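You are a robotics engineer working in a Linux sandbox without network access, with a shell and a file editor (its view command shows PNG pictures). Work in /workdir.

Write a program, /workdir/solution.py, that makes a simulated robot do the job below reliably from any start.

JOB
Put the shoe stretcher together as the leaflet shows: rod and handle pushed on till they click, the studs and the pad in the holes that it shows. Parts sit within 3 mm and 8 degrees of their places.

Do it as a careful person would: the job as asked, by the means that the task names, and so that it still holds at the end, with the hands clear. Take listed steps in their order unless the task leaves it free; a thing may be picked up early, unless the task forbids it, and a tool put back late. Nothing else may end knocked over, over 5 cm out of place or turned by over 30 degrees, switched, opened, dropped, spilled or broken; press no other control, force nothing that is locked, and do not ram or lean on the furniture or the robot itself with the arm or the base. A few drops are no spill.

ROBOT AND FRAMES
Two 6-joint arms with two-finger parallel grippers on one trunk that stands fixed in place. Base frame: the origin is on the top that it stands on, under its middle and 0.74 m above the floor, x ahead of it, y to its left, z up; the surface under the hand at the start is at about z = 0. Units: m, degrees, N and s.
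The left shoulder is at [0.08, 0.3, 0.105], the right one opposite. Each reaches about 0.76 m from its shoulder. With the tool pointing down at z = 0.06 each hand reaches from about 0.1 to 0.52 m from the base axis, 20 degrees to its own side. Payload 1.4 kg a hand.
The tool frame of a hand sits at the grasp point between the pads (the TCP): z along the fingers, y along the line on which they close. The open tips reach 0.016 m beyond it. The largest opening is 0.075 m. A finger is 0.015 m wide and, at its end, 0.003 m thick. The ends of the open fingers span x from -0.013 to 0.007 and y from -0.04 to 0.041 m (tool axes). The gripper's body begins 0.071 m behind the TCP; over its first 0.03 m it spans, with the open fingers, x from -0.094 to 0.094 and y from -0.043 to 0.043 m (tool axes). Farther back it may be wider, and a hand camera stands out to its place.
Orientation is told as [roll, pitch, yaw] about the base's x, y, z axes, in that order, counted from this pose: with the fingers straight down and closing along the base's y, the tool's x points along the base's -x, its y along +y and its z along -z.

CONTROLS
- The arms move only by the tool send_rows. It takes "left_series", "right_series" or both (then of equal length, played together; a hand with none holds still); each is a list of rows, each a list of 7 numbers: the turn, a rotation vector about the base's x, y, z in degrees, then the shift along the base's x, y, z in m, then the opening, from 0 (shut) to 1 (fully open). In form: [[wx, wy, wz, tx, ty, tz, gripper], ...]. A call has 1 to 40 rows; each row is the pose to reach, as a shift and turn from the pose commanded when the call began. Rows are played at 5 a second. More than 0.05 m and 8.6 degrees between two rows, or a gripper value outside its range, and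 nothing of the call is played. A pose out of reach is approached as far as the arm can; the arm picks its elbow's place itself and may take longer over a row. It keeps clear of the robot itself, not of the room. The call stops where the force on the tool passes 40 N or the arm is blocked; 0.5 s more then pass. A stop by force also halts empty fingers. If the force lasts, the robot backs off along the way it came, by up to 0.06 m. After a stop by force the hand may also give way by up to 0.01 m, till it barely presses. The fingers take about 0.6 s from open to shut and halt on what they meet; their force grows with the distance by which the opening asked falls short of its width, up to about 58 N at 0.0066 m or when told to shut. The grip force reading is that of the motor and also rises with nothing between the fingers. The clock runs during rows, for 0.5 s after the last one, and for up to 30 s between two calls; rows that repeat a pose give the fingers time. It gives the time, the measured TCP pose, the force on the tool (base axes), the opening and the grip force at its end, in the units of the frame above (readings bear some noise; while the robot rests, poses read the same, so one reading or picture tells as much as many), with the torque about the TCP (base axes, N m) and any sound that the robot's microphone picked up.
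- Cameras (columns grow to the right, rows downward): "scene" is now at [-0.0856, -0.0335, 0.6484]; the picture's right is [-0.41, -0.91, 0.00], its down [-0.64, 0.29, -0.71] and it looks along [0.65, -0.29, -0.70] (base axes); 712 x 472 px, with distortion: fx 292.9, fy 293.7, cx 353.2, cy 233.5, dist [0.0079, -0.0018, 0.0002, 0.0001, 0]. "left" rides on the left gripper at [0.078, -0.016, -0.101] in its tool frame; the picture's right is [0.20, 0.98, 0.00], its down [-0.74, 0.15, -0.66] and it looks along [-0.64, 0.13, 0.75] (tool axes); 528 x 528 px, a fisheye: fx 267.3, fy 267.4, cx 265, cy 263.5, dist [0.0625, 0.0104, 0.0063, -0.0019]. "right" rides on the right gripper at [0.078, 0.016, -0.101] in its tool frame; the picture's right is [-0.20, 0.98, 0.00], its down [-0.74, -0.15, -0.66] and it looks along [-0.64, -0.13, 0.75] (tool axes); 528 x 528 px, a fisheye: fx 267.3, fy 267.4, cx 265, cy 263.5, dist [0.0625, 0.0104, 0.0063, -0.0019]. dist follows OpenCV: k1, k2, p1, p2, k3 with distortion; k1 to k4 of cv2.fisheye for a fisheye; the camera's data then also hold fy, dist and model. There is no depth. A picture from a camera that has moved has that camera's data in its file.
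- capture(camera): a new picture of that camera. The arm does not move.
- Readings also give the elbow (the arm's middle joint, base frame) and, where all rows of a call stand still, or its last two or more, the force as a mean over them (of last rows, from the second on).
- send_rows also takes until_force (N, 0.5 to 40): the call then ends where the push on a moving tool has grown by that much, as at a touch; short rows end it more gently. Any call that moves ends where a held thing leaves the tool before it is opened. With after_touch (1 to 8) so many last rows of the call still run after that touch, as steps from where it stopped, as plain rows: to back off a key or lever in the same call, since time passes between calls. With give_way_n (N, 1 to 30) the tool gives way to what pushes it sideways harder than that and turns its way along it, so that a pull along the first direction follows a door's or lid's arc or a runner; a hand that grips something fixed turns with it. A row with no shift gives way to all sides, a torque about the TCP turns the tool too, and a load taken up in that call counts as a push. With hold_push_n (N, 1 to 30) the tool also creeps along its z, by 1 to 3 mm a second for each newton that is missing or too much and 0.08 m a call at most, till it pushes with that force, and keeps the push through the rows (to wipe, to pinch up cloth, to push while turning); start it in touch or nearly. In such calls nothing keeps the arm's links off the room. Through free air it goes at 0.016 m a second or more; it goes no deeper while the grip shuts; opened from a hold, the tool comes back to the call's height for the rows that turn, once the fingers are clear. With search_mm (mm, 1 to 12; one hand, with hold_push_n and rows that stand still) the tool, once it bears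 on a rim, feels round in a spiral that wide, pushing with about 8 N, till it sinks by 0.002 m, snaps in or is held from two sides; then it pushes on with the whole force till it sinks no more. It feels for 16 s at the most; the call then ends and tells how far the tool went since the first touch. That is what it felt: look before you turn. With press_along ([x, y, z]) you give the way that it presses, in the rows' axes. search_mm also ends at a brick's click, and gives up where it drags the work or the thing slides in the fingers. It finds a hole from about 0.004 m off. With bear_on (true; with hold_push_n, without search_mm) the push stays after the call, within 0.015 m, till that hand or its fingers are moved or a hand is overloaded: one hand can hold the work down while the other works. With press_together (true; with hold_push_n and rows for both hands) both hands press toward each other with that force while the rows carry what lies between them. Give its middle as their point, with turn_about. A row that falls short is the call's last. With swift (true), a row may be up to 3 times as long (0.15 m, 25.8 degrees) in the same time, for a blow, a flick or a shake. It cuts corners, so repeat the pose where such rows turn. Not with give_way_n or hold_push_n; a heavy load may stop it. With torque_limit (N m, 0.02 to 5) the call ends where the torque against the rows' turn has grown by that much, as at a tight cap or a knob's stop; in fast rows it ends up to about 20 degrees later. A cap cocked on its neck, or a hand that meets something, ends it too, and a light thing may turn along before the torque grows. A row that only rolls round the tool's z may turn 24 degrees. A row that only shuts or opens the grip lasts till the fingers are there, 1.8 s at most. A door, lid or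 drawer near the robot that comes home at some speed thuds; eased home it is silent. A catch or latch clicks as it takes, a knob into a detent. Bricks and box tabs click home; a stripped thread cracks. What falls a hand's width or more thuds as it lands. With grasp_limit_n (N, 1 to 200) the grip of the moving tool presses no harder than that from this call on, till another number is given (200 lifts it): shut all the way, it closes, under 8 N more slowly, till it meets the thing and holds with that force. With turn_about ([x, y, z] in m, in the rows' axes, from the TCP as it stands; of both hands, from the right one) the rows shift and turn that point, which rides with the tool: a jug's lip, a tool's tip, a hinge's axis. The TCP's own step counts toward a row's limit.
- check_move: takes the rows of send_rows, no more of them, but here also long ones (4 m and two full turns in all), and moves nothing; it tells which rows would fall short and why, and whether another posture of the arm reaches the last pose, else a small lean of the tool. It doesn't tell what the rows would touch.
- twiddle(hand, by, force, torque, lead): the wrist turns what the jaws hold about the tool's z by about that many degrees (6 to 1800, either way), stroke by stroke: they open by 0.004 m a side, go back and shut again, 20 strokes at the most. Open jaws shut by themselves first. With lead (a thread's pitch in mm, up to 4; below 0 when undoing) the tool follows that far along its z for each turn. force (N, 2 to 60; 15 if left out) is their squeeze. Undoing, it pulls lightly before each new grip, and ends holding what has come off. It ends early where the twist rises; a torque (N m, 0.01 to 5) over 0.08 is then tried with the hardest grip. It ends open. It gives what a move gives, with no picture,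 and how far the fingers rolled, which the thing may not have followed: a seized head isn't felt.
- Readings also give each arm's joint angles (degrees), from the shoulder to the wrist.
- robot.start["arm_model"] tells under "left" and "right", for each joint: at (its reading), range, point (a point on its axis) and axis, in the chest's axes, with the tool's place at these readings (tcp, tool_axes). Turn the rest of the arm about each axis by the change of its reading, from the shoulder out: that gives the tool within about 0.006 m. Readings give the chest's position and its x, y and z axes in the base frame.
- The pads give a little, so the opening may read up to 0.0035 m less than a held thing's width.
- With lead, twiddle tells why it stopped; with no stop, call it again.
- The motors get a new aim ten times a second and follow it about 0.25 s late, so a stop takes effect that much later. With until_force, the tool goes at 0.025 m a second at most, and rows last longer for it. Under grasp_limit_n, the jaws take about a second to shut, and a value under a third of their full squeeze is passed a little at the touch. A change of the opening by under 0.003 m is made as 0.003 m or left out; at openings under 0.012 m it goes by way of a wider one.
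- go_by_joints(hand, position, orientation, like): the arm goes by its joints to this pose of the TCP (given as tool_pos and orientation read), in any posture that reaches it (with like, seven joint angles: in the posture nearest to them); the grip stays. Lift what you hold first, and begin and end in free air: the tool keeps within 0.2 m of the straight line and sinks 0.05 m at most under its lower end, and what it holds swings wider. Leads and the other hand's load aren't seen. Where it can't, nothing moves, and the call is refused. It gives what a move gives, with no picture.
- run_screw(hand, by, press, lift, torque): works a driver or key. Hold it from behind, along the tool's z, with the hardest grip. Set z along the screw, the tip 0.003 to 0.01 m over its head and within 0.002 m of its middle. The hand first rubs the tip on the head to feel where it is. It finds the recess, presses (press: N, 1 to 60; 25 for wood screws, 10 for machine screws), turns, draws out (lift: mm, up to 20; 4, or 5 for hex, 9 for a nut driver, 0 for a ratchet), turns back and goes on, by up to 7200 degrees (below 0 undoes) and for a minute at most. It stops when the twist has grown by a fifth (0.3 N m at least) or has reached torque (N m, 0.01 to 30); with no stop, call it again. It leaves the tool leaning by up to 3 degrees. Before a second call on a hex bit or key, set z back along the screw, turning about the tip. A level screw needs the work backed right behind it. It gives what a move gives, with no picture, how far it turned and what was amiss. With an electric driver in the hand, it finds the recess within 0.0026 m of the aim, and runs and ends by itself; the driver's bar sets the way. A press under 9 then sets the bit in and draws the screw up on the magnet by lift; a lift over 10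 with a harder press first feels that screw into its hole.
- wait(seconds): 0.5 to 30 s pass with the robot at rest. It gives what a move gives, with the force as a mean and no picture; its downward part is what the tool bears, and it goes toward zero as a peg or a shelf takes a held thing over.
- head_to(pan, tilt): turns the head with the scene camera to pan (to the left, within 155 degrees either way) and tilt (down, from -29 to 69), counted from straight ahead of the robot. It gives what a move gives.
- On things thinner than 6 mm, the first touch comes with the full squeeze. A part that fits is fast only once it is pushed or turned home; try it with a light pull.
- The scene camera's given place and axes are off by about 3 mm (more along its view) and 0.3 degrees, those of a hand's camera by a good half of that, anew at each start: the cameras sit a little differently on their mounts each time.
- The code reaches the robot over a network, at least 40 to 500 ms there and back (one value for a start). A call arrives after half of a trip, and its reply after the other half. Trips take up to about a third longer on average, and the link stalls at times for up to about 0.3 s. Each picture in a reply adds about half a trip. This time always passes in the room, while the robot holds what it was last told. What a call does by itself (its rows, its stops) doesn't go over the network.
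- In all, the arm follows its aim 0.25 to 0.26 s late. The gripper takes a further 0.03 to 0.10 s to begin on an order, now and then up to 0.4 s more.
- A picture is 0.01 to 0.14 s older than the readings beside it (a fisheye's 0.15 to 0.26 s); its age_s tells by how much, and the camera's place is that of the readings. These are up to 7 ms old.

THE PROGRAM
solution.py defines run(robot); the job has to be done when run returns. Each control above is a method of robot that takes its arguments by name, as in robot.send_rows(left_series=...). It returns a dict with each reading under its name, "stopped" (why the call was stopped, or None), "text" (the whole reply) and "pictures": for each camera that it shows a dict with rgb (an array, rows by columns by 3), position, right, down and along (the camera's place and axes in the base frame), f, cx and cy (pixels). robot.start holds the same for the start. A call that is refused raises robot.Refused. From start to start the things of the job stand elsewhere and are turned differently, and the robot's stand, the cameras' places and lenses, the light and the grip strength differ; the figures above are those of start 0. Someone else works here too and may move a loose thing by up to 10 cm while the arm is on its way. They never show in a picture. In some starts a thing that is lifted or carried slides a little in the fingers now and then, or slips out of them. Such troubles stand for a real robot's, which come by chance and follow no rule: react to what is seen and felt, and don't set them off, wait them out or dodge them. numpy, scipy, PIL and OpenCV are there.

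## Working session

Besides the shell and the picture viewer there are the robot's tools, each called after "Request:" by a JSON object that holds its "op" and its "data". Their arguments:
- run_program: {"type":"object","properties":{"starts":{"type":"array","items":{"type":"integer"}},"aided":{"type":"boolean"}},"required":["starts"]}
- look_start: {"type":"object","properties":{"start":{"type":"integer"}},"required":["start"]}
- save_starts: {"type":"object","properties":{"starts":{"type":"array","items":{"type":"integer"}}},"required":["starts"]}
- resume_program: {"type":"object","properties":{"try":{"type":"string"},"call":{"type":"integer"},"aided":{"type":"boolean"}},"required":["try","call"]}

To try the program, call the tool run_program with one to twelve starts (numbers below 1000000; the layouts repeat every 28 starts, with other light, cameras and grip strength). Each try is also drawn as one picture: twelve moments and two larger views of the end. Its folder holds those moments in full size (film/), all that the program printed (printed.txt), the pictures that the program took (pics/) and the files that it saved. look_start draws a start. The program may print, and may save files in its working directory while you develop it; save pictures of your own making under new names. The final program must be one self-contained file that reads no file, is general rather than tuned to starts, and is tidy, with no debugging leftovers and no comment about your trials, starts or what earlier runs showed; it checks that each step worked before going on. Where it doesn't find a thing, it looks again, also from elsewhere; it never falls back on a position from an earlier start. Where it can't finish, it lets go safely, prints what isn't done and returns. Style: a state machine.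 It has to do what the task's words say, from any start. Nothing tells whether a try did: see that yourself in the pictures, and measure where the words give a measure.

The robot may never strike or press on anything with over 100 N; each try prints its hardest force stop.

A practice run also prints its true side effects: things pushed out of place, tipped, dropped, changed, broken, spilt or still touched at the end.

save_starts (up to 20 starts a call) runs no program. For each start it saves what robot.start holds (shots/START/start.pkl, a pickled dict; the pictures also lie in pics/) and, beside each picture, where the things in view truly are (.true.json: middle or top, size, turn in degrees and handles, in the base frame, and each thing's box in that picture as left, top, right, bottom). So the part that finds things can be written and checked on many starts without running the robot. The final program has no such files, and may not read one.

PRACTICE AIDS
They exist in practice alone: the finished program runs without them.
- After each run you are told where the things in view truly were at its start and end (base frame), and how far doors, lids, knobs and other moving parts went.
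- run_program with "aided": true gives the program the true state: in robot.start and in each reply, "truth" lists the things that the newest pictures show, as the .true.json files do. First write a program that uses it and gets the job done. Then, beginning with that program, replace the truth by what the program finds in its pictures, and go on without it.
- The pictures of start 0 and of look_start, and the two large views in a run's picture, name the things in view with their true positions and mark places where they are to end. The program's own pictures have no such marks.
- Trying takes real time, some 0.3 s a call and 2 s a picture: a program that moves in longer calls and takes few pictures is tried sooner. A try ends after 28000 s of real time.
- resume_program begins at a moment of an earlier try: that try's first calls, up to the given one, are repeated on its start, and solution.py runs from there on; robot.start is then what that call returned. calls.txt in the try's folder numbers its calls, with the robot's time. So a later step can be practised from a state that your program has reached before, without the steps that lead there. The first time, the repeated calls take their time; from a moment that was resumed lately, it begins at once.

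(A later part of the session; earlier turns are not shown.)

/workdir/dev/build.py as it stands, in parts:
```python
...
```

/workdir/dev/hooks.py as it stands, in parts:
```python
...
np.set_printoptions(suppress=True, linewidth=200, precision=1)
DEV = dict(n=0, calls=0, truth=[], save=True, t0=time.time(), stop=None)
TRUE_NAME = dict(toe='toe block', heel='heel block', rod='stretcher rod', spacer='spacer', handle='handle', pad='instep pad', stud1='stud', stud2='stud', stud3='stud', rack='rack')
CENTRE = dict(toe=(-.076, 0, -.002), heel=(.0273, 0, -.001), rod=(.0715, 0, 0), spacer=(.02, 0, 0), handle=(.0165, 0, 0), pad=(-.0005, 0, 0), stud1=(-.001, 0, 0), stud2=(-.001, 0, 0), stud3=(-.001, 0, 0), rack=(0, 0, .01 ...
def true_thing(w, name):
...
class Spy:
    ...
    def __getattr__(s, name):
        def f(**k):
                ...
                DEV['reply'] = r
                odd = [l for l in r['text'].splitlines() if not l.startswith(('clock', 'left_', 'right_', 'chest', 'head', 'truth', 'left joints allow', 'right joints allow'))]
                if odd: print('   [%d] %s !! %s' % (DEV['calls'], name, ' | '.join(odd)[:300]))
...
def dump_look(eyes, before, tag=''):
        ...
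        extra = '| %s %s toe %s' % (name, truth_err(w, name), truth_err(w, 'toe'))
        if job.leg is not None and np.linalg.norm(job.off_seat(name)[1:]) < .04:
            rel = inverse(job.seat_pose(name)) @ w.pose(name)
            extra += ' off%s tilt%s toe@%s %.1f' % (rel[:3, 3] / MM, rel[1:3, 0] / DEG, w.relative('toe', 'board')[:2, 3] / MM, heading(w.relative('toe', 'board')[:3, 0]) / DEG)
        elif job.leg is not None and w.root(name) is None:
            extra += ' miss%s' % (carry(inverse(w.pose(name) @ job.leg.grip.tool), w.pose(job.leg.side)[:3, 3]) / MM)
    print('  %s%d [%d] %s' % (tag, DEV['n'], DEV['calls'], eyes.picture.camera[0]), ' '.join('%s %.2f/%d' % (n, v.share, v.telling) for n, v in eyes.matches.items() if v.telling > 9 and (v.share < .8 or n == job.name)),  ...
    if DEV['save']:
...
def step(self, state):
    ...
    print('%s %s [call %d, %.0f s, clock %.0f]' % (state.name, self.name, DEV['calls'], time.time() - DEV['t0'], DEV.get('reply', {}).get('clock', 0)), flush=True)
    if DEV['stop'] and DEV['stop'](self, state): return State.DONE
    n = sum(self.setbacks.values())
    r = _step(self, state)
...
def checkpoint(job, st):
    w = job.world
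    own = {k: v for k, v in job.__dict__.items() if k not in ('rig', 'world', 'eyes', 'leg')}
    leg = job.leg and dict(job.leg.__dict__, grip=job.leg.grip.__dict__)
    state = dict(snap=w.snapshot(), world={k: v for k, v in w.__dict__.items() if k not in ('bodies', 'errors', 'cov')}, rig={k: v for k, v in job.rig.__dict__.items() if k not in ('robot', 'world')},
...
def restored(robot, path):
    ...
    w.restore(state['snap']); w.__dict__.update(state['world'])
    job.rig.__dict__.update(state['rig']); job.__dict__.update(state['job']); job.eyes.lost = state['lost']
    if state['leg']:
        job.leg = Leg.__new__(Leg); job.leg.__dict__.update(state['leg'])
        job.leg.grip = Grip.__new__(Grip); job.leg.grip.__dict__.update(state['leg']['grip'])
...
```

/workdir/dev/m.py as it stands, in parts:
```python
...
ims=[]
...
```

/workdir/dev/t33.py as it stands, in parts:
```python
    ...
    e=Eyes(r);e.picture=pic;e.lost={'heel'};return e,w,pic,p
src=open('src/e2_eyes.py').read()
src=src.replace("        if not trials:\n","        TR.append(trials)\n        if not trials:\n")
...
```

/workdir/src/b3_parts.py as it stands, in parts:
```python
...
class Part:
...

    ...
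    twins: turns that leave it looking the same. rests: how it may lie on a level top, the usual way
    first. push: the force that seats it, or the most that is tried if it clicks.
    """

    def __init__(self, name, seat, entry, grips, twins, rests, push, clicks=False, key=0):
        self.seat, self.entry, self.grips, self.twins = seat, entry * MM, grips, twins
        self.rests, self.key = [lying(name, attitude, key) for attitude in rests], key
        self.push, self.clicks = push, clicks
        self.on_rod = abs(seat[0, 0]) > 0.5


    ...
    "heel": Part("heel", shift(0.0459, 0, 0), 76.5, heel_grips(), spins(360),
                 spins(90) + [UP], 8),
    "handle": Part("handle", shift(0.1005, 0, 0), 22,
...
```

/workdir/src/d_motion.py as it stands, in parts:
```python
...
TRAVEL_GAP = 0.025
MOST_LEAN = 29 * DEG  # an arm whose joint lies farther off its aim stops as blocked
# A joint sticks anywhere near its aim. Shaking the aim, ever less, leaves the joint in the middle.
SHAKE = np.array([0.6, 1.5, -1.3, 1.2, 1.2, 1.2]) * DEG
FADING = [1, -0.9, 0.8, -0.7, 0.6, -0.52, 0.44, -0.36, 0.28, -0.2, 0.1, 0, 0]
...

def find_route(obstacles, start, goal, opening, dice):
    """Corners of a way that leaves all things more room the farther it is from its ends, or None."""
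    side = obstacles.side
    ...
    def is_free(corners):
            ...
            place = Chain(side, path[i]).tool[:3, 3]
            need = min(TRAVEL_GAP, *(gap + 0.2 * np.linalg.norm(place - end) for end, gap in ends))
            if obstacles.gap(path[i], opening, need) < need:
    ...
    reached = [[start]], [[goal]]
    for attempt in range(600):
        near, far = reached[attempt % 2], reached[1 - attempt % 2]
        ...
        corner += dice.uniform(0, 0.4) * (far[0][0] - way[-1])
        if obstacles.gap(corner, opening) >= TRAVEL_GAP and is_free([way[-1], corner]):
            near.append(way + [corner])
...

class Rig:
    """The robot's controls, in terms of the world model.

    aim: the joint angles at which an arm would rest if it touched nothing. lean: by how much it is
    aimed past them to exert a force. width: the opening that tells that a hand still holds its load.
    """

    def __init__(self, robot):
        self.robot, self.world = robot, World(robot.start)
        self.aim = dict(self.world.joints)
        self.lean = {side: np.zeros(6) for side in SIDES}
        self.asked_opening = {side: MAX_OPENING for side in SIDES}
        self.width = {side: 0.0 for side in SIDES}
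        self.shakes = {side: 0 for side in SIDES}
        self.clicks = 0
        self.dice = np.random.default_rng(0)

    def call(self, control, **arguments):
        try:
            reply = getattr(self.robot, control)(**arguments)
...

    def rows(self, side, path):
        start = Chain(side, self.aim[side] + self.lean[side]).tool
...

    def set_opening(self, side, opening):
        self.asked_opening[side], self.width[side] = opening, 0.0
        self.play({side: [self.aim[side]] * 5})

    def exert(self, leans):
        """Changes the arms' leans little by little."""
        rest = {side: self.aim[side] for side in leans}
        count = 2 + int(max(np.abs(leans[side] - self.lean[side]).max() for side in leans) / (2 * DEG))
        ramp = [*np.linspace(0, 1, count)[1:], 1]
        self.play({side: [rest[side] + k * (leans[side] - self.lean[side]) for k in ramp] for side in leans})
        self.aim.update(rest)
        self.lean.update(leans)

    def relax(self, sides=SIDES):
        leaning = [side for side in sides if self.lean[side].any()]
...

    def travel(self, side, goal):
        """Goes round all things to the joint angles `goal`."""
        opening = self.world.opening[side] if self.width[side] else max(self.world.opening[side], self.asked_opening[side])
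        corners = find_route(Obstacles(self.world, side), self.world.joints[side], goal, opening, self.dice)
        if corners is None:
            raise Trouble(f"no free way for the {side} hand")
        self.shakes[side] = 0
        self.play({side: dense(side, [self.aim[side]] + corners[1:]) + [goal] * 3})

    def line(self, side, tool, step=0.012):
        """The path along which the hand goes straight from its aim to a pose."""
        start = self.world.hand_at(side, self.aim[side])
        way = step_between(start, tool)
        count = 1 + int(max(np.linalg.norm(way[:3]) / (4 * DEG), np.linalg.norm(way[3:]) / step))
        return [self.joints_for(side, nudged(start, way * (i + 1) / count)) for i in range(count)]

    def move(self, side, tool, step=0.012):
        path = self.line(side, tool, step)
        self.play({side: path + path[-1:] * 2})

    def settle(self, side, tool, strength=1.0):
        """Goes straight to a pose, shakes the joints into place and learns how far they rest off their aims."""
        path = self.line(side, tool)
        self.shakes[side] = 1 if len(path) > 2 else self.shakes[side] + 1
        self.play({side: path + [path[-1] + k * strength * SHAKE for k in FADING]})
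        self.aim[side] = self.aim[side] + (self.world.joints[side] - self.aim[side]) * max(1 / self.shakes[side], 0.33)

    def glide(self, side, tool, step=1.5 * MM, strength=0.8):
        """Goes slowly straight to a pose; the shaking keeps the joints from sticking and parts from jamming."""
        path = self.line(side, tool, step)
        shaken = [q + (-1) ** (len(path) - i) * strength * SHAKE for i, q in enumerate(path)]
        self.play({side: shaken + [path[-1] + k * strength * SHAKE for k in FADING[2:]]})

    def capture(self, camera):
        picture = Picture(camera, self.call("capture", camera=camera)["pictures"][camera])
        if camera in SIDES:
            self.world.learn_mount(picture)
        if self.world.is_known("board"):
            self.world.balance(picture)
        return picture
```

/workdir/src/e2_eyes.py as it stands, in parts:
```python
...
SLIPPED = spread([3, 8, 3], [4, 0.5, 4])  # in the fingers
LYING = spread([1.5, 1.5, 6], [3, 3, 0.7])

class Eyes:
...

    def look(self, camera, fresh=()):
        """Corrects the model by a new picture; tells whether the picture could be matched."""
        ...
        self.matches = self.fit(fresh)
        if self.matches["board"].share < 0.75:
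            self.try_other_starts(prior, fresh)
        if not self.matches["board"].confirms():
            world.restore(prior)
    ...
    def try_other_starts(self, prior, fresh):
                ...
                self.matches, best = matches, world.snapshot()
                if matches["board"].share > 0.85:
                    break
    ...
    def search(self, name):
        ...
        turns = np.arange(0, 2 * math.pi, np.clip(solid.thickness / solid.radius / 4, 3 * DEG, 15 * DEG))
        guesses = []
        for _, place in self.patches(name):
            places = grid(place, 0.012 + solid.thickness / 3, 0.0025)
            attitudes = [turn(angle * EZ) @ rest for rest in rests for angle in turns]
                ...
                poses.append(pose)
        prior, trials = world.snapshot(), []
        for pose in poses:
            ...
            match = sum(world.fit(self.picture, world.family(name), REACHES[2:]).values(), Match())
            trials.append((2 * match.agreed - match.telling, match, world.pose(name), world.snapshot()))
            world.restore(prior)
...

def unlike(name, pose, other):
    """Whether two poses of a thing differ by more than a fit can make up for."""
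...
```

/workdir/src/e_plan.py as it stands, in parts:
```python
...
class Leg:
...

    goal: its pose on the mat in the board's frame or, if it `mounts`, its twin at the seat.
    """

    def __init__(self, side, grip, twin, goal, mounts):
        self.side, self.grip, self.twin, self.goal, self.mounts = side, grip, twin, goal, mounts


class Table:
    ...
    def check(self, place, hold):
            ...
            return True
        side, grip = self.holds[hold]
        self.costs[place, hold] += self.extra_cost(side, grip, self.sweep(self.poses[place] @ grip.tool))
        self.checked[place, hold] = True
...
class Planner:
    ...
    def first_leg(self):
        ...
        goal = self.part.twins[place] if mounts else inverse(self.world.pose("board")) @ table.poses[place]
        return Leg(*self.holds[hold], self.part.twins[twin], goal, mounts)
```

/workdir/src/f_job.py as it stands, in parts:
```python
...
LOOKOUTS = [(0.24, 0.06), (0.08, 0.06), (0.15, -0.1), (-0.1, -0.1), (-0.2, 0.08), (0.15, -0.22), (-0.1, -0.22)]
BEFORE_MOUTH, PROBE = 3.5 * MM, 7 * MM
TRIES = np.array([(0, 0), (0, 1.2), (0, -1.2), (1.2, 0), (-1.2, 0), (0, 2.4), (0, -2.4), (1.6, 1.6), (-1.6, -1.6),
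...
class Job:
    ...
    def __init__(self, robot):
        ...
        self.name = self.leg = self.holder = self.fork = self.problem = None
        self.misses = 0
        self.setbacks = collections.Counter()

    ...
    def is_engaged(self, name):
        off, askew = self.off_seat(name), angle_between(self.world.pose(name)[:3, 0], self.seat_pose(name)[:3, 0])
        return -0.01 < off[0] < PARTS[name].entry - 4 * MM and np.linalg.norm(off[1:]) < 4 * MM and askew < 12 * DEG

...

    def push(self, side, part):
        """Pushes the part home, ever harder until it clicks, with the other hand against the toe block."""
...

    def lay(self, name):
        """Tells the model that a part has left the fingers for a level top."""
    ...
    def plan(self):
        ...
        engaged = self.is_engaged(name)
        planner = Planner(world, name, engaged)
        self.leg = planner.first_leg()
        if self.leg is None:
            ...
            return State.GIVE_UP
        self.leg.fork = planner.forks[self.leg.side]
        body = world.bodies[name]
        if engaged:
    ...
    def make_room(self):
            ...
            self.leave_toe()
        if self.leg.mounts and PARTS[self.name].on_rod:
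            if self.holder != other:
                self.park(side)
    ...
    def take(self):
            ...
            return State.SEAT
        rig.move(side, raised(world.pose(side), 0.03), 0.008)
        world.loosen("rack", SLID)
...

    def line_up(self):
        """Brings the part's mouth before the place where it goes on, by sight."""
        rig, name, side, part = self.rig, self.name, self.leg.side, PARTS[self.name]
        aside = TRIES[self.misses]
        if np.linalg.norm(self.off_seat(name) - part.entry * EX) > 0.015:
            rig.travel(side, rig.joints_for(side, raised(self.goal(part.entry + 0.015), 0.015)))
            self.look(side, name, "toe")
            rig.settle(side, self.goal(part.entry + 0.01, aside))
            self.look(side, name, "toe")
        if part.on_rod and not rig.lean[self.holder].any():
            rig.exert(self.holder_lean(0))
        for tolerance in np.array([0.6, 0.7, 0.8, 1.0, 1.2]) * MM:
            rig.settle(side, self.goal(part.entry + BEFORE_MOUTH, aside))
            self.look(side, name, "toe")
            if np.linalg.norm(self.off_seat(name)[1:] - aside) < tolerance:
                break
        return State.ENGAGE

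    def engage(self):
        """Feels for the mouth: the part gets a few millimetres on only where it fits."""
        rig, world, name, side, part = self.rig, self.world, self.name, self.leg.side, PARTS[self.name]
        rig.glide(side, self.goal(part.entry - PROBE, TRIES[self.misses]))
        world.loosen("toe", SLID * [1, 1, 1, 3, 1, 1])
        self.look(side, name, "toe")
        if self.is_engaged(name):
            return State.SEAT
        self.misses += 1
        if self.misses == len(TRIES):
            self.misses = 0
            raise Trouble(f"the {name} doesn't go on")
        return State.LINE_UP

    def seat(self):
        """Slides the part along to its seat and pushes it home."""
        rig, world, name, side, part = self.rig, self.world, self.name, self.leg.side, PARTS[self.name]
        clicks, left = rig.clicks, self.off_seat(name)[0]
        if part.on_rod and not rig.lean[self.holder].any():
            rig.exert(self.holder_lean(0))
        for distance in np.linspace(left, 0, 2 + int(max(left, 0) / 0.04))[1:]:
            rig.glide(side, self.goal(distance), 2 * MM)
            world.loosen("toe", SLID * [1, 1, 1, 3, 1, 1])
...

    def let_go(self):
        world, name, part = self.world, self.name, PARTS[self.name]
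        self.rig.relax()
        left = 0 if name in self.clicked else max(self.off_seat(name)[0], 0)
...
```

```bash
cd /workdir; sed -n 374,400p runs/020_start6/printed.txt | cut -c1-200; grep -n "" runs/020_start6/calls.txt | sed -n 515,533p | cut -c1-200; n=$(sed -n 389p runs/020_start6/printed.txt); python3 dev/m.py 20 250 253 254 255 256 257
```

```text
  BADlook 248 [507] r  LOST['handle'] | heel err[-4.3 -3.  -1. ] toe err[-8.  -1.4  0. ] off[74.4  0.3 -0.4] tilt[ 0.4 -1.3] toe@[-79.2  41.2] -0.5
  BADlook 249 [509] r  LOST['handle'] | heel err[-4.  -2.6 -1.1] toe err[-7.3 -0.7  0. ] off[74.7  0.8 -0.4] tilt[ 0.3 -1.3] toe@[-79.2  41.2] -0.5
ENGAGE heel [call 509, 3467 s, clock 1753]
  BADlook 250 [511] r  LOST['handle'] | heel err[-5.3 -2.8 -1.5] toe err[-7.3 -0.7  0. ] off[73.3  1.  -1.4] tilt[-0.5 -0.1] toe@[-79.2  41.2] -0.5
LINE_UP heel [call 511, 3483 s, clock 1761]
  BADlook 251 [513] r  LOST['handle'] | heel err[-3.4 -3.7 -1.8] toe err[-7.3 -0.7  0. ] off[75.2 -0.3 -1.6] tilt[ 0.3 -0.6] toe@[-79.2  41.2] -0.5
  BADlook 252 [515] r  LOST['handle'] | heel err[-3.1 -3.8 -1.8] toe err[-8.  -1.4  0. ] off[75.6 -0.4 -1.4] tilt[ 0.1 -0.9] toe@[-79.2  41.2] -0.5
  BADlook 253 [517] r  LOST['handle'] | heel err[-3.2 -3.8 -1.9] toe err[-8.  -1.4  0. ] off[76.2 -1.1 -1.5] tilt[ 0.2 -0.9] toe@[-79.2  41.2] -0.5
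ENGAGE heel [call 517, 3525 s, clock 1781]
  look 254 [519] r board 0.62/126 heel 0.71/136 rod 0.64/107 handle 0.00/13 LOST['handle'] | heel err[-4.4 -2.6 -1.9] toe err[-4.7 -1.5  0. ] off[72.5 -0.4 -2.2] tilt[-0.1  0.5] toe@[-76.   41.1] -0.5
SEAT heel [call 519, 3540 s, clock 1789]
  look 255 [521] r board 0.78/96 heel 0.65/142 rod 0.56/91 handle 0.00/12 LOST['handle'] | heel err[-6.3 -2.  -1.9] toe err[-7.4 -1.9  0. ] off[72.   0.3 -2.4] tilt[-2.9  5.3] toe@[-78.7  40.4] -0.8
  look 256 [523] r heel 0.52/138 rod 0.38/48 LOST['handle'] | heel err[-6.9 -2.3 -1.8] toe err[-7.3 -2.5  0. ] off[61.6  0.5 -3.3] tilt[-5.   9.6] toe@[-82.8  39.5] -0.9
   exert r 2deg [-1.3 -0.5 -1. ] F [14.  -0.7 17. ] l 4deg [0.4 0.7 0.2] F [-4.6  1.  10.6]
   exert r 4deg [-1.7 -0.2 -1.3] F [15.  -1.5 16.8] l 3deg [0.7 1.7 0.8] F [-1.8 -1.6  9.6]
   exert r 6deg [-1.7 -0.2 -0.7] F [19.1  0.3 17.1] l 2deg [0.4 0.6 0.2] F [-6.1  0.3 10.3]
   exert l 0deg [ 0.1 -1.3  1.1] F [-1.8  1.4  1.1] r 0deg [2.8 1.  2.3] F [10.5 -0.5 16.1]
  look 257 [528] r heel 0.50/139 rod 0.21/43 LOST['handle'] | heel err[-6.2 -2.9 -2.4] toe err[-7.6 -2.1  0. ] off[60.5  1.1 -3.9] tilt[-3.5  9.3] toe@[-83.2  39.4] -1.4
LET_GO heel [call 528, 3589 s, clock 1815]
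   [529] send_rows !! stops so far: 1, the hardest at 44 N | stopped in row 1 (right hand): the force on the tool passed its limit at 44 N (the readings are from after the stop); the commanded pose is
  TROUBLE a move was stopped in row 1 (right hand): the force on the tool passed its limit at 44 N (the readings are from after the stop); the commanded pose is now the measured one
RECOVER heel [call 529, 3593 s, clock 1818]
   [530] send_rows !! stops so far: 1, the hardest at 44 N
   [531] send_rows !! stops so far: 1, the hardest at 44 N
CHOOSE heel [call 531, 3599 s, clock 1822]
PLAN heel [call 531, 3599 s, clock 1822]
   plan cost 0.1
515:515 1774.9 s capture
516:516 1781.4 s send_rows
517:517 1781.7 s capture
518:518 1789.1 s send_rows
519:519 1789.5 s capture
520:520 1799.0 s send_rows
521:521 1799.3 s capture
522:522 1807.5 s send_rows
523:523 1807.8 s capture
524:524 1810.4 s send_rows
525:525 1811.8 s send_rows
526:526 1813.3 s send_rows
527:527 1815.2 s send_rows
528:528 1815.6 s capture
529:529 1817.7 s send_rows
530:530 1819.8 s send_rows
531:531 1821.9 s send_rows
532:532 1824.0 s send_rows
533:533 1831.0 s send_rows
```

View /workdir/v/a.png

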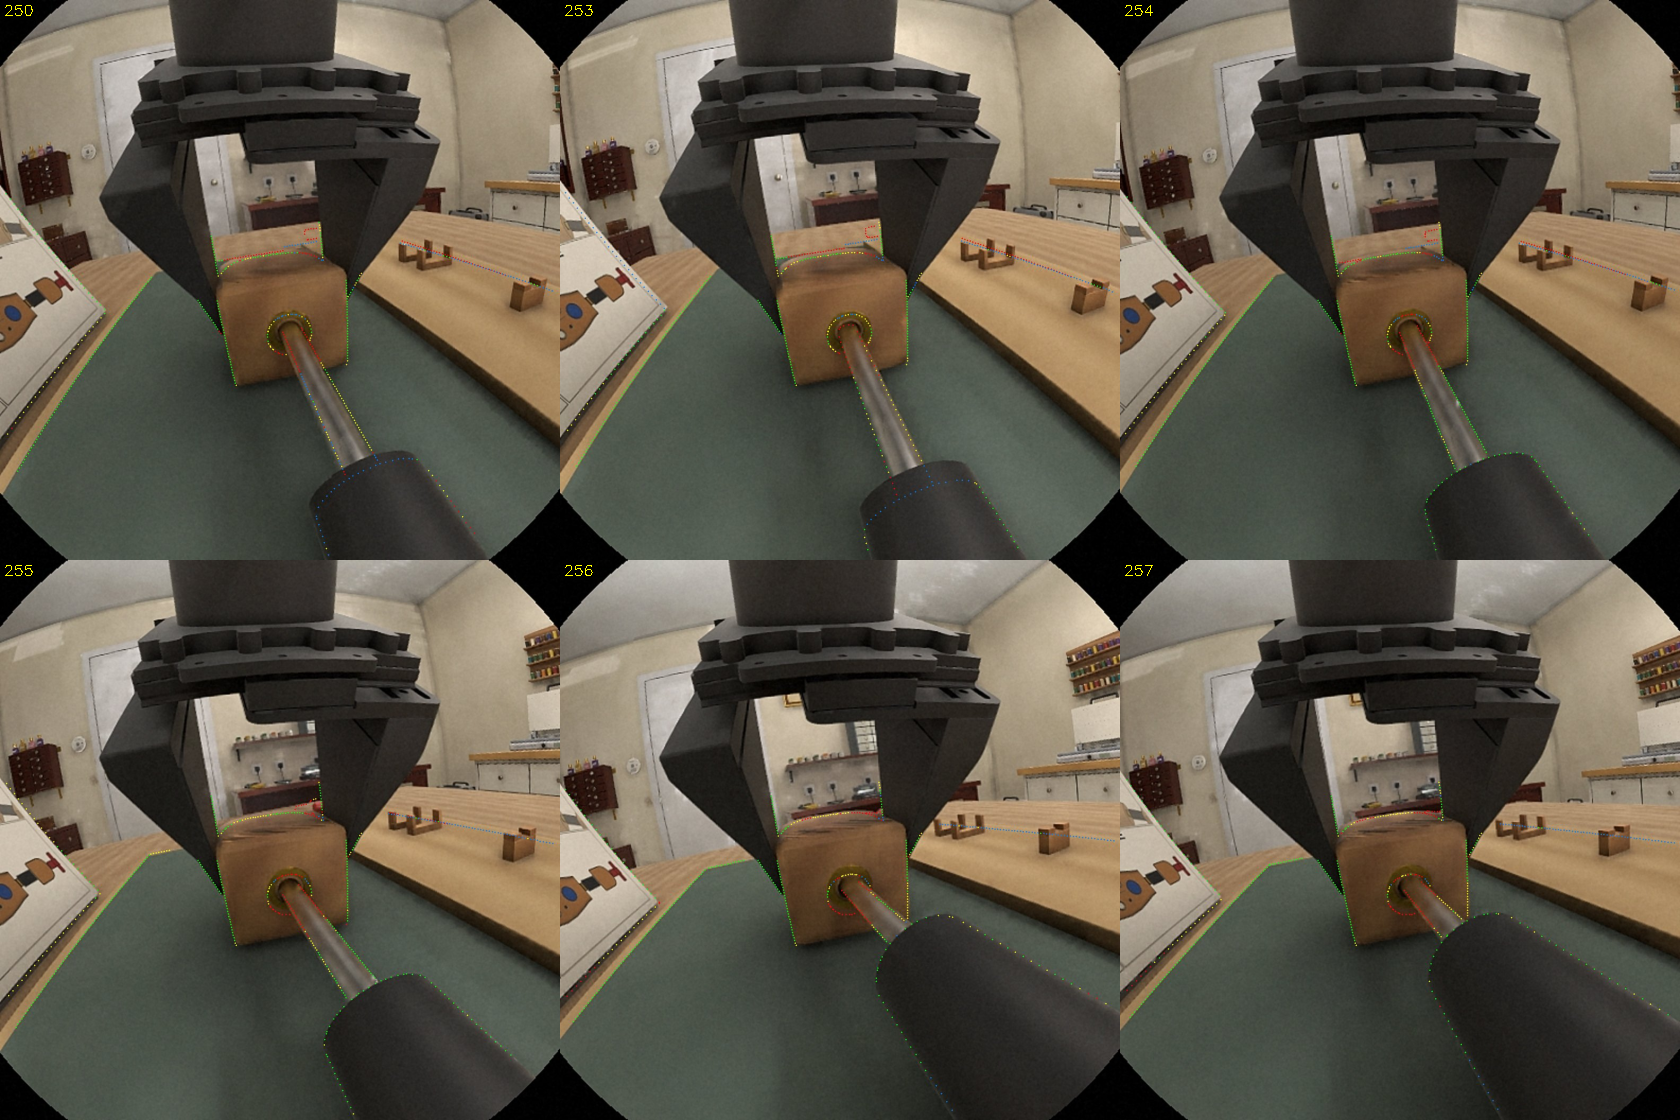

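```bash
cd /workdir; cat > dev/ck.py <<'E'
exec(open('/workdir/dev/load.py').read())
exec(open('/workdir/dev/hooks.py').read())
class Dummy:
    start={};Refused=Exception
def job_at(run,name):
    f=sorted(glob.glob(glob.glob('/workdir/runs/%03d_*'%run)[0]+'/ck%s*.pkl'%name))[-1]
    return restored(Dummy(),f)
E
cat > /tmp/t.py <<'E'
exec(open('/workdir/dev/ck.py').read())
job,st=job_at(20,'531_TAKE');w=job.world
o=Obstacles(w,'right');q=w.joints['right'];print(q/DEG,o.gap(q,.07),w.opening,w.load('right'),w.load('left'))
g=job.rig.joints_for('right',backed_off(w.pose('heel')@job.leg.grip.tool,HOVER));print(g/DEG,o.gap(g,.07))
for k in np.linspace(0,1,8): print(o.gap(q+k*(g-q),.07))
print(w.relative('right','toe'))
E
python3 /tmp/t.py
```

```text
[24.1 23.3 94.8 52.6 31.1 69.8] 0.01284366732049869 {'left': 0.0561, 'right': 0.0751} [] []
[10.2 35.5 61.9 77.6  7.  56.5] 0.025
0.01284366732049869
0.010703891553190736
0.0074037438241975236
0.00679652587152736
0.01060326304220437
0.015952173668246743
0.023386989122220786
0.025
[[-0.8  0.   0.6  0.1]
 [ 0.   1.  -0.  -0. ]
 [-0.6 -0.  -0.8  0. ]
 [ 0.   0.   0.   1. ]]
```

```bash
cd /workdir; python3 - <<'E'
p='src/d_motion.py';s=open(p).read()
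s=s.replace('''def find_route(obstacles, start, goal, opening, dice):
    """Corners of a way that leaves all things more room the farther it is from its ends, or None."""''','''def find_route(obstacles, start, goal, opening, room, dice):
    """Corners of a way that leaves all things `room`, less only near its ends; or None."""''')
s=s.replace("need = min(TRAVEL_GAP, *(gap","need = min(room, *(gap")
s=s.replace("for attempt in range(600):","for attempt in range(300):")
s=s.replace("if obstacles.gap(corner, opening) >= TRAVEL_GAP and","if obstacles.gap(corner, opening) >= room and")
s=s.replace('''MOST_LEAN = 29 * DEG  # an arm whose joint lies farther off its aim stops as blocked
''','''MOST_LEAN = 29 * DEG  # an arm whose joint lies farther off its aim stops as blocked
MOST_BIAS = np.array([1.5, 2, 2, 4, 4, 4]) * DEG  # a joint that rests farther off is held back by something
''')
a=s.index('class Rig:');b=s.index('    def call(self')
s=s[:a]+'''class Rig:
    """The robot's controls, in terms of the world model.

    An arm's command is the sum of three sets of joint angles. aim: where it is to rest. bias: what
    makes up for its sag. lean: what makes it exert a force. width: a hand's opening round its load.
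    """

    def __init__(self, robot):
        self.robot, self.world = robot, World(robot.start)
        self.aim, self.command = dict(self.world.joints), dict(self.world.joints)
        self.bias = {side: np.zeros(6) for side in SIDES}
        self.lean = {side: np.zeros(6) for side in SIDES}
        self.asked_opening = {side: MAX_OPENING for side in SIDES}
        self.width = {side: 0.0 for side in SIDES}
        self.shakes = {side: 0 for side in SIDES}
        self.clicks = 0
        self.dice = np.random.default_rng(0)

'''+s[b:]
a=s.index('    def rows(self');b=s.index('    def set_opening(')
s=s[:a]+'''    def rows(self, side, commands):
        start = Chain(side, self.command[side]).tool
        grip = float(np.clip(self.asked_opening[side] / MAX_OPENING, 0, 1))
        steps = [step_between(start, Chain(side, q).tool) for q in commands]
        return [[*map(float, step[:3] / DEG), *map(float, step[3:]), grip] for step in steps]

    def send(self, commands):
        """Sends equally many joint commands to both arms, in as many calls as it takes."""
        lead = max(len(dense(side, [self.command[side], commands[side][0]])) for side in SIDES)
        commands = {side: [*np.linspace(self.command[side], way[0], lead + 1)[1:], *way[1:]] for side, way in commands.items()}
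        count = 40 if max(np.ptp(way, axis=0).max() for way in commands.values()) < 50 * DEG else 22
        stopped = self.call("send_rows", **{side + "_series": self.rows(side, commands[side][:count]) for side in SIDES})["stopped"]
        self.command = {side: self.world.joints[side] if stopped else commands[side][:count][-1] for side in SIDES}
        # A fork that the toe block leaves also counts as a grip that is lost; that is no reason to stop.
        if self.dropper() or (stopped and "left the tool" not in stopped):
            for side in SIDES:
                self.lean[side] = self.lean[side] * (not stopped)
                self.aim[side] = self.command[side] - self.bias[side] - self.lean[side]
            raise Trouble(f"a move was {stopped}" if stopped else "a part has left the fingers")
        if stopped:
            count = int(re.search(r"row (\\d+)", stopped).group(1)) - 1
        if count < len(commands["left"]):
            self.send({side: way[count:] for side, way in commands.items()})

    def play(self, side, path):
        """Takes an arm's aim through a path of joint angles."""
        paths = {side: path, OTHER[side]: [self.aim[OTHER[side]]] * len(path)}
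        self.aim[side] = path[-1]
        self.send({arm: [q + self.bias[arm] + self.lean[arm] for q in paths[arm]] for arm in SIDES})

'''+s[b:]
a=s.index('    def exert(');b=s.index('    def relax(')
s=s[:a]+'''    def exert(self, leans):
        """Changes the arms' leans little by little."""
        count = 2 + int(max(np.abs(leans[side] - self.lean[side]).max() for side in leans) / (2 * DEG))
        self.lean.update(leans)
        goals = {side: self.aim[side] + self.bias[side] + self.lean[side] for side in SIDES}
        self.send({side: [*np.linspace(self.command[side], goal, count)[1:], goal] for side, goal in goals.items()})

'''+s[b:]
s=s.replace("self.play({side: [self.aim[side]] * 5})","self.play(side, [self.aim[side]] * 5)")
a=s.index('    def travel(');b=s.index('    def capture(')
s=s[:a]+'''    def travel(self, side, goal):
        """Goes round all things to the joint angles `goal`."""
        world, obstacles = self.world, Obstacles(self.world, side)
        opening = world.opening[side] if self.width[side] else max(world.opening[side], self.asked_opening[side])
        for room in (TRAVEL_GAP, TRAVEL_GAP / 2, TRAVEL_GAP / 5):
            corners = find_route(obstacles, world.joints[side], goal, opening, room, self.dice)
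            if corners:
                self.shakes[side] = 0
                return self.play(side, dense(side, [self.aim[side]] + corners[1:], room + 0.01) + [goal] * 3)
        raise Trouble(f"no free way for the {side} hand")

    def line(self, side, tools, step):
        """The path along which the hand goes straight from its aim to one pose after the other."""
        path = []
        for start, end in zip([self.world.hand_at(side, self.aim[side]), *tools], tools):
            way = step_between(start, end)
            count = 1 + int(max(np.linalg.norm(way[:3]) / (4 * DEG), np.linalg.norm(way[3:]) / step))
            path += [self.joints_for(side, nudged(start, way * (i + 1) / count)) for i in range(count)]
        return path

    def move(self, side, *tools, step=0.012):
        path = self.line(side, tools, step)
        self.play(side, path + path[-1:] * 2)

    def settle(self, side, tool, strength=1.0):
        """Goes straight to a pose in free air, shakes the joints into place and learns their bias."""
        path = self.line(side, [tool], 0.012)
        self.shakes[side] = 1 if len(path) > 3 else self.shakes[side] + 1
        self.play(side, path + [path[-1] + k * strength * SHAKE for k in FADING])
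        change = (self.aim[side] - self.world.joints[side]) * max(1 / self.shakes[side], 0.33)
        bias = np.clip(self.bias[side] + change, -MOST_BIAS, MOST_BIAS)
        self.aim[side], self.bias[side] = self.aim[side] + self.bias[side] - bias, bias

    def glide(self, side, *tools, step=1.5 * MM, strength=0.8):
        """Goes slowly straight through poses; the shaking keeps the joints from sticking and parts from jamming."""
        path = self.line(side, tools, step)
        shaken = [q + (-1) ** (len(path) - i) * strength * SHAKE for i, q in enumerate(path)]
        self.play(side, shaken + [path[-1] + k * strength * SHAKE for k in FADING[2:]])

'''+s[b:]
open(p,'w').write(s)

p='src/e2_eyes.py';s=open(p).read()
s=s.replace('''LYING = spread([1.5, 1.5, 6], [3, 3, 0.7])''','''LYING = spread([0.7, 0.7, 6], [3, 3, 0.3])''')
s=s.replace('''        if self.matches["board"].share < 0.75:
            self.try_other_starts(prior, fresh)
        if not self.matches["board"].confirms():''','''        if self.scenery(self.matches).share < 0.75:
            self.try_other_starts(prior, fresh)
        if not self.scenery(self.matches).confirms():''')
s=s.replace('''                if matches["board"].share > 0.85:''','''                if self.scenery(matches).share > 0.85:''')
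s=s.replace('''    def look(self, camera, fresh=()):''','''    def scenery(self, matches):
        """How well a picture is matched at all: by the board alone, or with the things on it."""
        return max(matches["board"], self.total(matches, "board"), key=lambda match: (match.confirms(), match.share))

    def look(self, camera, fresh=()):''')
s=s.replace("places = grid(place, 0.012 + solid.thickness / 3, 0.0025)","places = grid(place, 0.012 + 0.6 * solid.thickness, 0.002 + solid.thickness / 50)")
s=s.replace('''            trials.append((2 * match.agreed - match.telling, match, world.pose(name), world.snapshot()))''','''            score = (2 * match.agreed - match.telling) * (1 if is_usual(name, pose) else 0.7)
            trials.append((score, match, world.pose(name), world.snapshot()))''')
s=s.replace('''def unlike(name, pose, other):''','''def is_usual(name, pose):
    """Whether a thing has the side up that it usually has."""
    return name not in PARTS or (pose @ inverse(PARTS[name].rests[0]))[2, 2] > 0.9


def unlike(name, pose, other):''')
open(p,'w').write(s)
E
python3 dev/t33.py 20:6 20:8 20:10 20:12 20:14 20:24 20:26 | grep -A3 '^20'
```

```text
20:6 True 1.6s 
    123 126/129/130 [224.75  93.51  24.72] x [0.59 0.81 0.03] z [-0.02 -0.02  1.  ]
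    74 116/127/130 [225.53  93.98  21.17] x [ 0.59  0.81 -0.03] z [-0.01 -0.02 -1.  ]
    38 86/118/122 [224.71  92.72  21.84] x [-0.76  0.65 -0.01] z [ 0. -0. -1.]
--
20:8 True 2.0s 
    90 92/94/94 [225.39  92.99  24.19] x [0.58 0.81 0.01] z [-0.01 -0.01  1.  ]
    57 87/93/93 [225.75  94.32  21.27] x [ 0.57  0.82 -0.03] z [-0.02 -0.02 -1.  ]
    43 64/85/86 [225.41  93.59  24.16] x [ 0.83 -0.56  0.  ] z [-0.01 -0.    1.  ]
--
20:10 True 1.6s 
    111 115/119/119 [225.55  92.74  24.41] x [0.6  0.8  0.02] z [-0.01 -0.01  1.  ]
    68 108/119/119 [225.76  93.86  20.87] x [ 0.58  0.81 -0.04] z [-0.02 -0.03 -1.  ]
    60 75/90/107 [225.43  93.38  23.83] x [-0.58 -0.82 -0.01] z [-0.01  0.    1.  ]
--
20:12 True 2.1s 
    37 37/37/37 [225.96  93.85  23.96] x [ 0.58  0.81 -0.  ] z [-0.  0.  1.]
    26 31/36/36 [224.14  91.44  24.03] x [-0.74 -0.67  0.  ] z [ 0. -0.  1.]
    20 33/38/38 [214.55  86.38  26.15] x [-0.64 -0.77  0.  ] z [-0.77  0.64 -0.  ]
--
20:14 False 2.1s [('0.51', array([225., 102.])), ('0.31', array([222., -84.])), ('0.19', array([ 126., -108.]))]
    -50 27/125/130 [141.89 -90.05  29.23] x [ 1.    0.02 -0.  ] z [-0. -0. -1.]
    -52 24/123/127 [143.   -94.26  33.38] x [ 1.    0.05 -0.  ] z [ 0.05 -1.   -0.  ]
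    -64 11/113/117 [143.01 -89.05  33.41] x [ 1.    0.04 -0.  ] z [-0.04  1.    0.  ]
--
20:24 True 1.5s 
    83 84/85/85 [226.07  93.55  24.15] x [0.6  0.8  0.01] z [-0.   -0.01  1.  ]
    59 85/85/85 [226.03  93.21  21.44] x [ 0.6   0.8  -0.02] z [-0.01 -0.01 -1.  ]
    41 61/81/81 [225.84  94.1   24.08] x [ 0.83 -0.56  0.  ] z [0. 0. 1.]
--
20:26 True 2.0s 
    40 53/66/66 [226.12  93.05  23.73] x [ 0.6  0.8 -0. ] z [-0.  0.  1.]
    33 58/69/69 [227.48  96.26  21.5 ] x [ 0.59  0.81 -0.02] z [-0.01 -0.02 -1.  ]
    19 34/49/49 [226.15  94.31  23.79] x [ 0.83 -0.56 -0.  ] z [ 0. -0.  1.]
```

```bash
cd /workdir; python3 - <<'E'
p='src/e2_eyes.py';s=open(p).read()
a=s.index("        guesses = []\n");b=s.index("        prior, trials = world.snapshot(), []")
s=s[:a]+'''        attitudes, poses = [turn(angle * EZ) @ rest for rest in rests for angle in turns], []
        for _, place in self.patches(name):
            places, best = grid(place, 0.012 + 0.6 * solid.thickness, 0.002 + solid.thickness / 50), []
            for _, pose in rank_poses(world, self.picture, free, name, attitudes, places, 0.003):
                if len(best) < (4 if poses else 10) and all(unlike(name, pose, other) for other in best):
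                    best.append(pose)
            poses += best
'''+s[b:]
open(p,'w').write(s)

p='src/b3_parts.py';s=open(p).read()
s=s.replace('''    first. push: the force that seats it, or the most that is tried if it clicks.
    """

    def __init__(self, name, seat, entry, grips, twins, rests, push, clicks=False, key=0):''','''    first. push: the force that seats it, or the most that is tried if it clicks. above: how much
    higher (mm) it is lined up, to keep it off the mat.
    """

    def __init__(self, name, seat, entry, grips, twins, rests, push, clicks=False, above=0, key=0):''')
s=s.replace("self.push, self.clicks = push, clicks","self.push, self.clicks, self.above = push, clicks, above * MM")
s=s.replace("spins(90) + [UP], 8),","spins(90) + [UP], 8, above=4),")
open(p,'w').write(s)

p='src/e_plan.py';s=open(p).read()
s=s.replace('''    goal: its pose on the mat in the board's frame or, if it `mounts`, its twin at the seat.
    """

    def __init__(self, side, grip, twin, goal, mounts):
        self.side, self.grip, self.twin, self.goal, self.mounts = side, grip, twin, goal, mounts''','''    goal: its pose on the mat in the board's frame or, if it `mounts`, its twin at the seat.
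    fork: where the other hand has to stand meanwhile, or None.
    """

    def __init__(self, side, grip, twin, goal, mounts, fork):
        self.side, self.grip, self.twin, self.goal, self.mounts, self.fork = side, grip, twin, goal, mounts, fork''')
s=s.replace('''        return Leg(*self.holds[hold], self.part.twins[twin], goal, mounts)''','''        side, grip = self.holds[hold]
        return Leg(side, grip, self.part.twins[twin], goal, mounts, self.forks[side] if mounts else None)''')
open(p,'w').write(s)

p='src/f_job.py';s=open(p).read()
s=s.replace("        self.leg.fork = planner.forks[self.leg.side]\n","")
s=s.replace("        planner = Planner(world, name, engaged)\n        self.leg = planner.first_leg()","        self.leg = Planner(world, name, engaged).first_leg()")
s=s.replace("        if self.leg.mounts and PARTS[self.name].on_rod:\n","        if self.leg.fork is not None:\n")
s=s.replace("BEFORE_MOUTH, PROBE = 3.5 * MM, 7 * MM","BEFORE_MOUTH, PROBES = 6 * MM, (12 * MM, 22 * MM)")
s=s.replace("rig.move(side, raised(world.pose(side), 0.03), 0.008)","rig.move(side, raised(world.pose(side), 0.03), step=0.008)")
s=s.replace("PARTS[name].entry - 4 * MM and","PARTS[name].entry - 6 * MM and")
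a=s.index("    def line_up(self)");b=s.index("    def let_go(self)")
s=s[:a]+'''    def line_up(self):
        """Brings the part's mouth before the place where it goes on, by sight."""
        rig, name, side, part = self.rig, self.name, self.leg.side, PARTS[self.name]
        aside = TRIES[self.misses] + [0, part.above]
        if np.linalg.norm(self.off_seat(name) - part.entry * EX) > 0.015:
            rig.travel(side, rig.joints_for(side, raised(self.goal(part.entry + 0.015), 0.015)))
            self.look(side, name, "toe")
            rig.settle(side, self.goal(part.entry + 0.012, aside))
        else:
            rig.glide(side, self.goal(part.entry + 0.006, TRIES[self.misses]), self.goal(part.entry + 0.012, aside), step=4 * MM)
        self.brace()
        self.look_at_work()
        for tolerance in np.array([0.8, 1.0, 1.3, 2]) * MM:
            rig.settle(side, self.goal(part.entry + BEFORE_MOUTH, aside))
            self.look_at_work()
            if np.linalg.norm(self.off_seat(name)[1:] - aside) < tolerance:
                break
        return State.ENGAGE

    def engage(self):
        """Feels for the mouth: the part gets some millimetres on only where it fits."""
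        rig, name, side, part = self.rig, self.name, self.leg.side, PARTS[self.name]
        aside = TRIES[self.misses]
        way = [self.goal(part.entry + BEFORE_MOUTH, aside)]
        for depth in PROBES:
            rig.glide(side, *way, self.goal(part.entry - depth, aside))
            way = []
            self.look_at_work(touching=True)
            if self.is_engaged(name):
                return State.SEAT
        self.misses = (self.misses + 1) % len(TRIES)
        if not self.misses:
            raise Trouble(f"the {name} doesn't go on")
        return State.LINE_UP

    def seat(self):
        """Slides the part along to its seat and pushes it home."""
        rig, name, side, part = self.rig, self.name, self.leg.side, PARTS[self.name]
        left = self.off_seat(name)[0]
        self.brace()
        for distance in np.linspace(left, 0, 2 + int(max(left, 0) / 0.045))[1:]:
            rig.glide(side, self.goal(distance), step=2.5 * MM)
            self.look_at_work(touching=True)
            if self.off_seat(name)[0] > distance + 0.02:
                return State.LINE_UP
        self.push(side, part)
        self.look_at_work(touching=True)
        return State.LET_GO

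'''+s[b:]
a=s.index("    def push(self");b=s.index("    def lay(self")
s=s[:a]+'''    def brace(self):
        """Has the fork press on the mat."""
        if self.leg.fork is not None and not self.rig.lean[self.holder].any():
            self.rig.exert(self.holder_lean(0))

    def look_at_work(self, touching=False):
        """Looks at the held part before its seat; a touch moves things and bends the arm."""
        world, side = self.world, self.leg.side
        world.loosen("toe", spread([0, 0, 0.4], [1.5, 0.5, 0]) * (1 if touching else 0.4))
        if touching:
            world.loosen("board", spread([0, 0, 0.03], [0.2, 0.2, 0]))
            world.loosen(self.name, spread(0.3, 0.1))
            world.loosen_arm(side, 0.5)
        self.look(side, self.name, "toe", fresh=[self.name] * touching)

    def has_clicked(self):
        if self.rig.clicks:
            self.clicked.add(self.name)
        return PARTS[self.name].clicks and self.name in self.clicked

    def push(self, side, part):
        """Pushes the part home, ever harder until it clicks, with the other hand against the toe block."""
        rig, world = self.rig, self.world
        seat = self.seat_pose(self.name)
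        lean = lean_for(world, side, world.joints[side], -seat[:3, 0], seat[:3, 3])
        for force in np.linspace(0, part.push, 1 + math.ceil(part.push / 3))[1:]:
            leans = {side: force * lean, **(self.holder_lean(force) if part.on_rod else {})}
            if self.has_clicked() or not all(bearable(world.joints[s], leans[s]) for s in leans):
                break
            rig.exert(leans)
        rig.relax()

'''+s[b:]
s=s.replace('''        left = 0 if name in self.clicked else max(self.off_seat(name)[0], 0)
        play = np.abs(part.seat[:3, 0]) * (0 if name in self.clicked else 3) + 0.2''','''        left = 0 if self.has_clicked() else max(self.off_seat(name)[0], 0)
        play = np.abs(part.seat[:3, 0]) * (0 if self.has_clicked() else 3) + 0.2''')
s=s.replace("        self.misses = 0\n        if engaged:","        self.misses = rig.clicks = 0\n        if engaged:")
open(p,'w').write(s)

p='dev/hooks.py';s=open(p).read()
s=s.replace("    job.rig.__dict__.update(state['rig']);","    job.rig.__dict__.update(state['rig'])\n    if 'command' not in state['rig']: job.rig.command = {s: job.rig.aim[s] + job.rig.lean[s] for s in SIDES}\n    ")
s=s.replace("\n     job.__dict__","\n    job.__dict__")
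s=s.replace("stop=None)","stop=None)\nCONF = {}\nif os.path.exists('/workdir/dev/CONF.py'): exec(open('/workdir/dev/CONF.py').read())")
s=s.replace("    if DEV['stop'] and DEV['stop'](self, state): return State.DONE\n","""    if time.time() - DEV['t0'] > CONF.get('seconds', 2400) or sum(self.setbacks.values()) > CONF.get('setbacks', 4) or self.misses > CONF.get('misses', 6) or CONF.get('stop', lambda j, s: 0)(self, state):
        print('DEV STOP'); return State.DONE
""")
s=s.replace("if job.leg is not None and np.linalg.norm(job.off_seat(name)[1:]) < .04:","if job.leg is not None and np.linalg.norm(job.off_seat(name)[1:]) < .03 and job.off_seat(name)[0] < PARTS[name].entry + .04:")
s=s.replace("            extra += ' off%s tilt%s toe@%s %.1f' % (rel[:3, 3] / MM, rel[1:3, 0] / DEG, w.relative('toe', 'board')[:2, 3] / MM, heading(w.relative('toe', 'board')[:3, 0]) / DEG)",
"            extra += ' off%s tilt%s toe@%s %.1f bias%s' % (rel[:3, 3] / MM, rel[1:3, 0] / DEG, w.relative('toe', 'board')[:2, 3] / MM, heading(w.relative('toe', 'board')[:3, 0]) / DEG, job.rig.bias[job.leg.side] / DEG)")
s=s.replace("if not l.startswith(('clock',","if not l.startswith(('stops so far', 'clock',")
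s=s.replace("    print('  %s%d [%d] %s' % (tag, DEV['n'], DEV['calls'], eyes.picture.camera[0]), ' '.join('%s %.2f/%d' % (n, v.share, v.telling) for n, v in eyes.matches.items() if v.telling > 9 and (v.share < .8 or n == job.name)), 'LOST%s' % sorted(eyes.lost) if eyes.lost else '', extra)",
"    print(' '.join((' '.join(['%s%d [%d] %s' % (tag, DEV['n'], DEV['calls'], eyes.picture.camera[0]), ' '.join('%s %.2f/%d' % (n, v.share, v.telling) for n, v in eyes.matches.items() if v.telling > 9 and (v.share < .75 or n == job.name)), 'LOST%s' % sorted(eyes.lost) if eyes.lost else '', extra])).split()).join(['  ', '']).replace('[ ', '['))")
open(p,'w').write(s)
E
grep -n "job.rig.__dict__.update" -A3 dev/hooks.py; echo "CONF.update(seconds=1500,setbacks=2,misses=5)" > dev/CONF.py; echo /workdir/runs/020_start6/ck144_PLAN.pkl > dev/RESUME; python3 dev/build.py hooks
```

```text
123:    job.rig.__dict__.update(state['rig'])
124-    if 'command' not in state['rig']: job.rig.command = {s: job.rig.aim[s] + job.rig.lean[s] for s in SIDES}
125-    job.__dict__.update(state['job']); job.eyes.lost = state['lost']
126-    if state['leg']:
2201 lines
```

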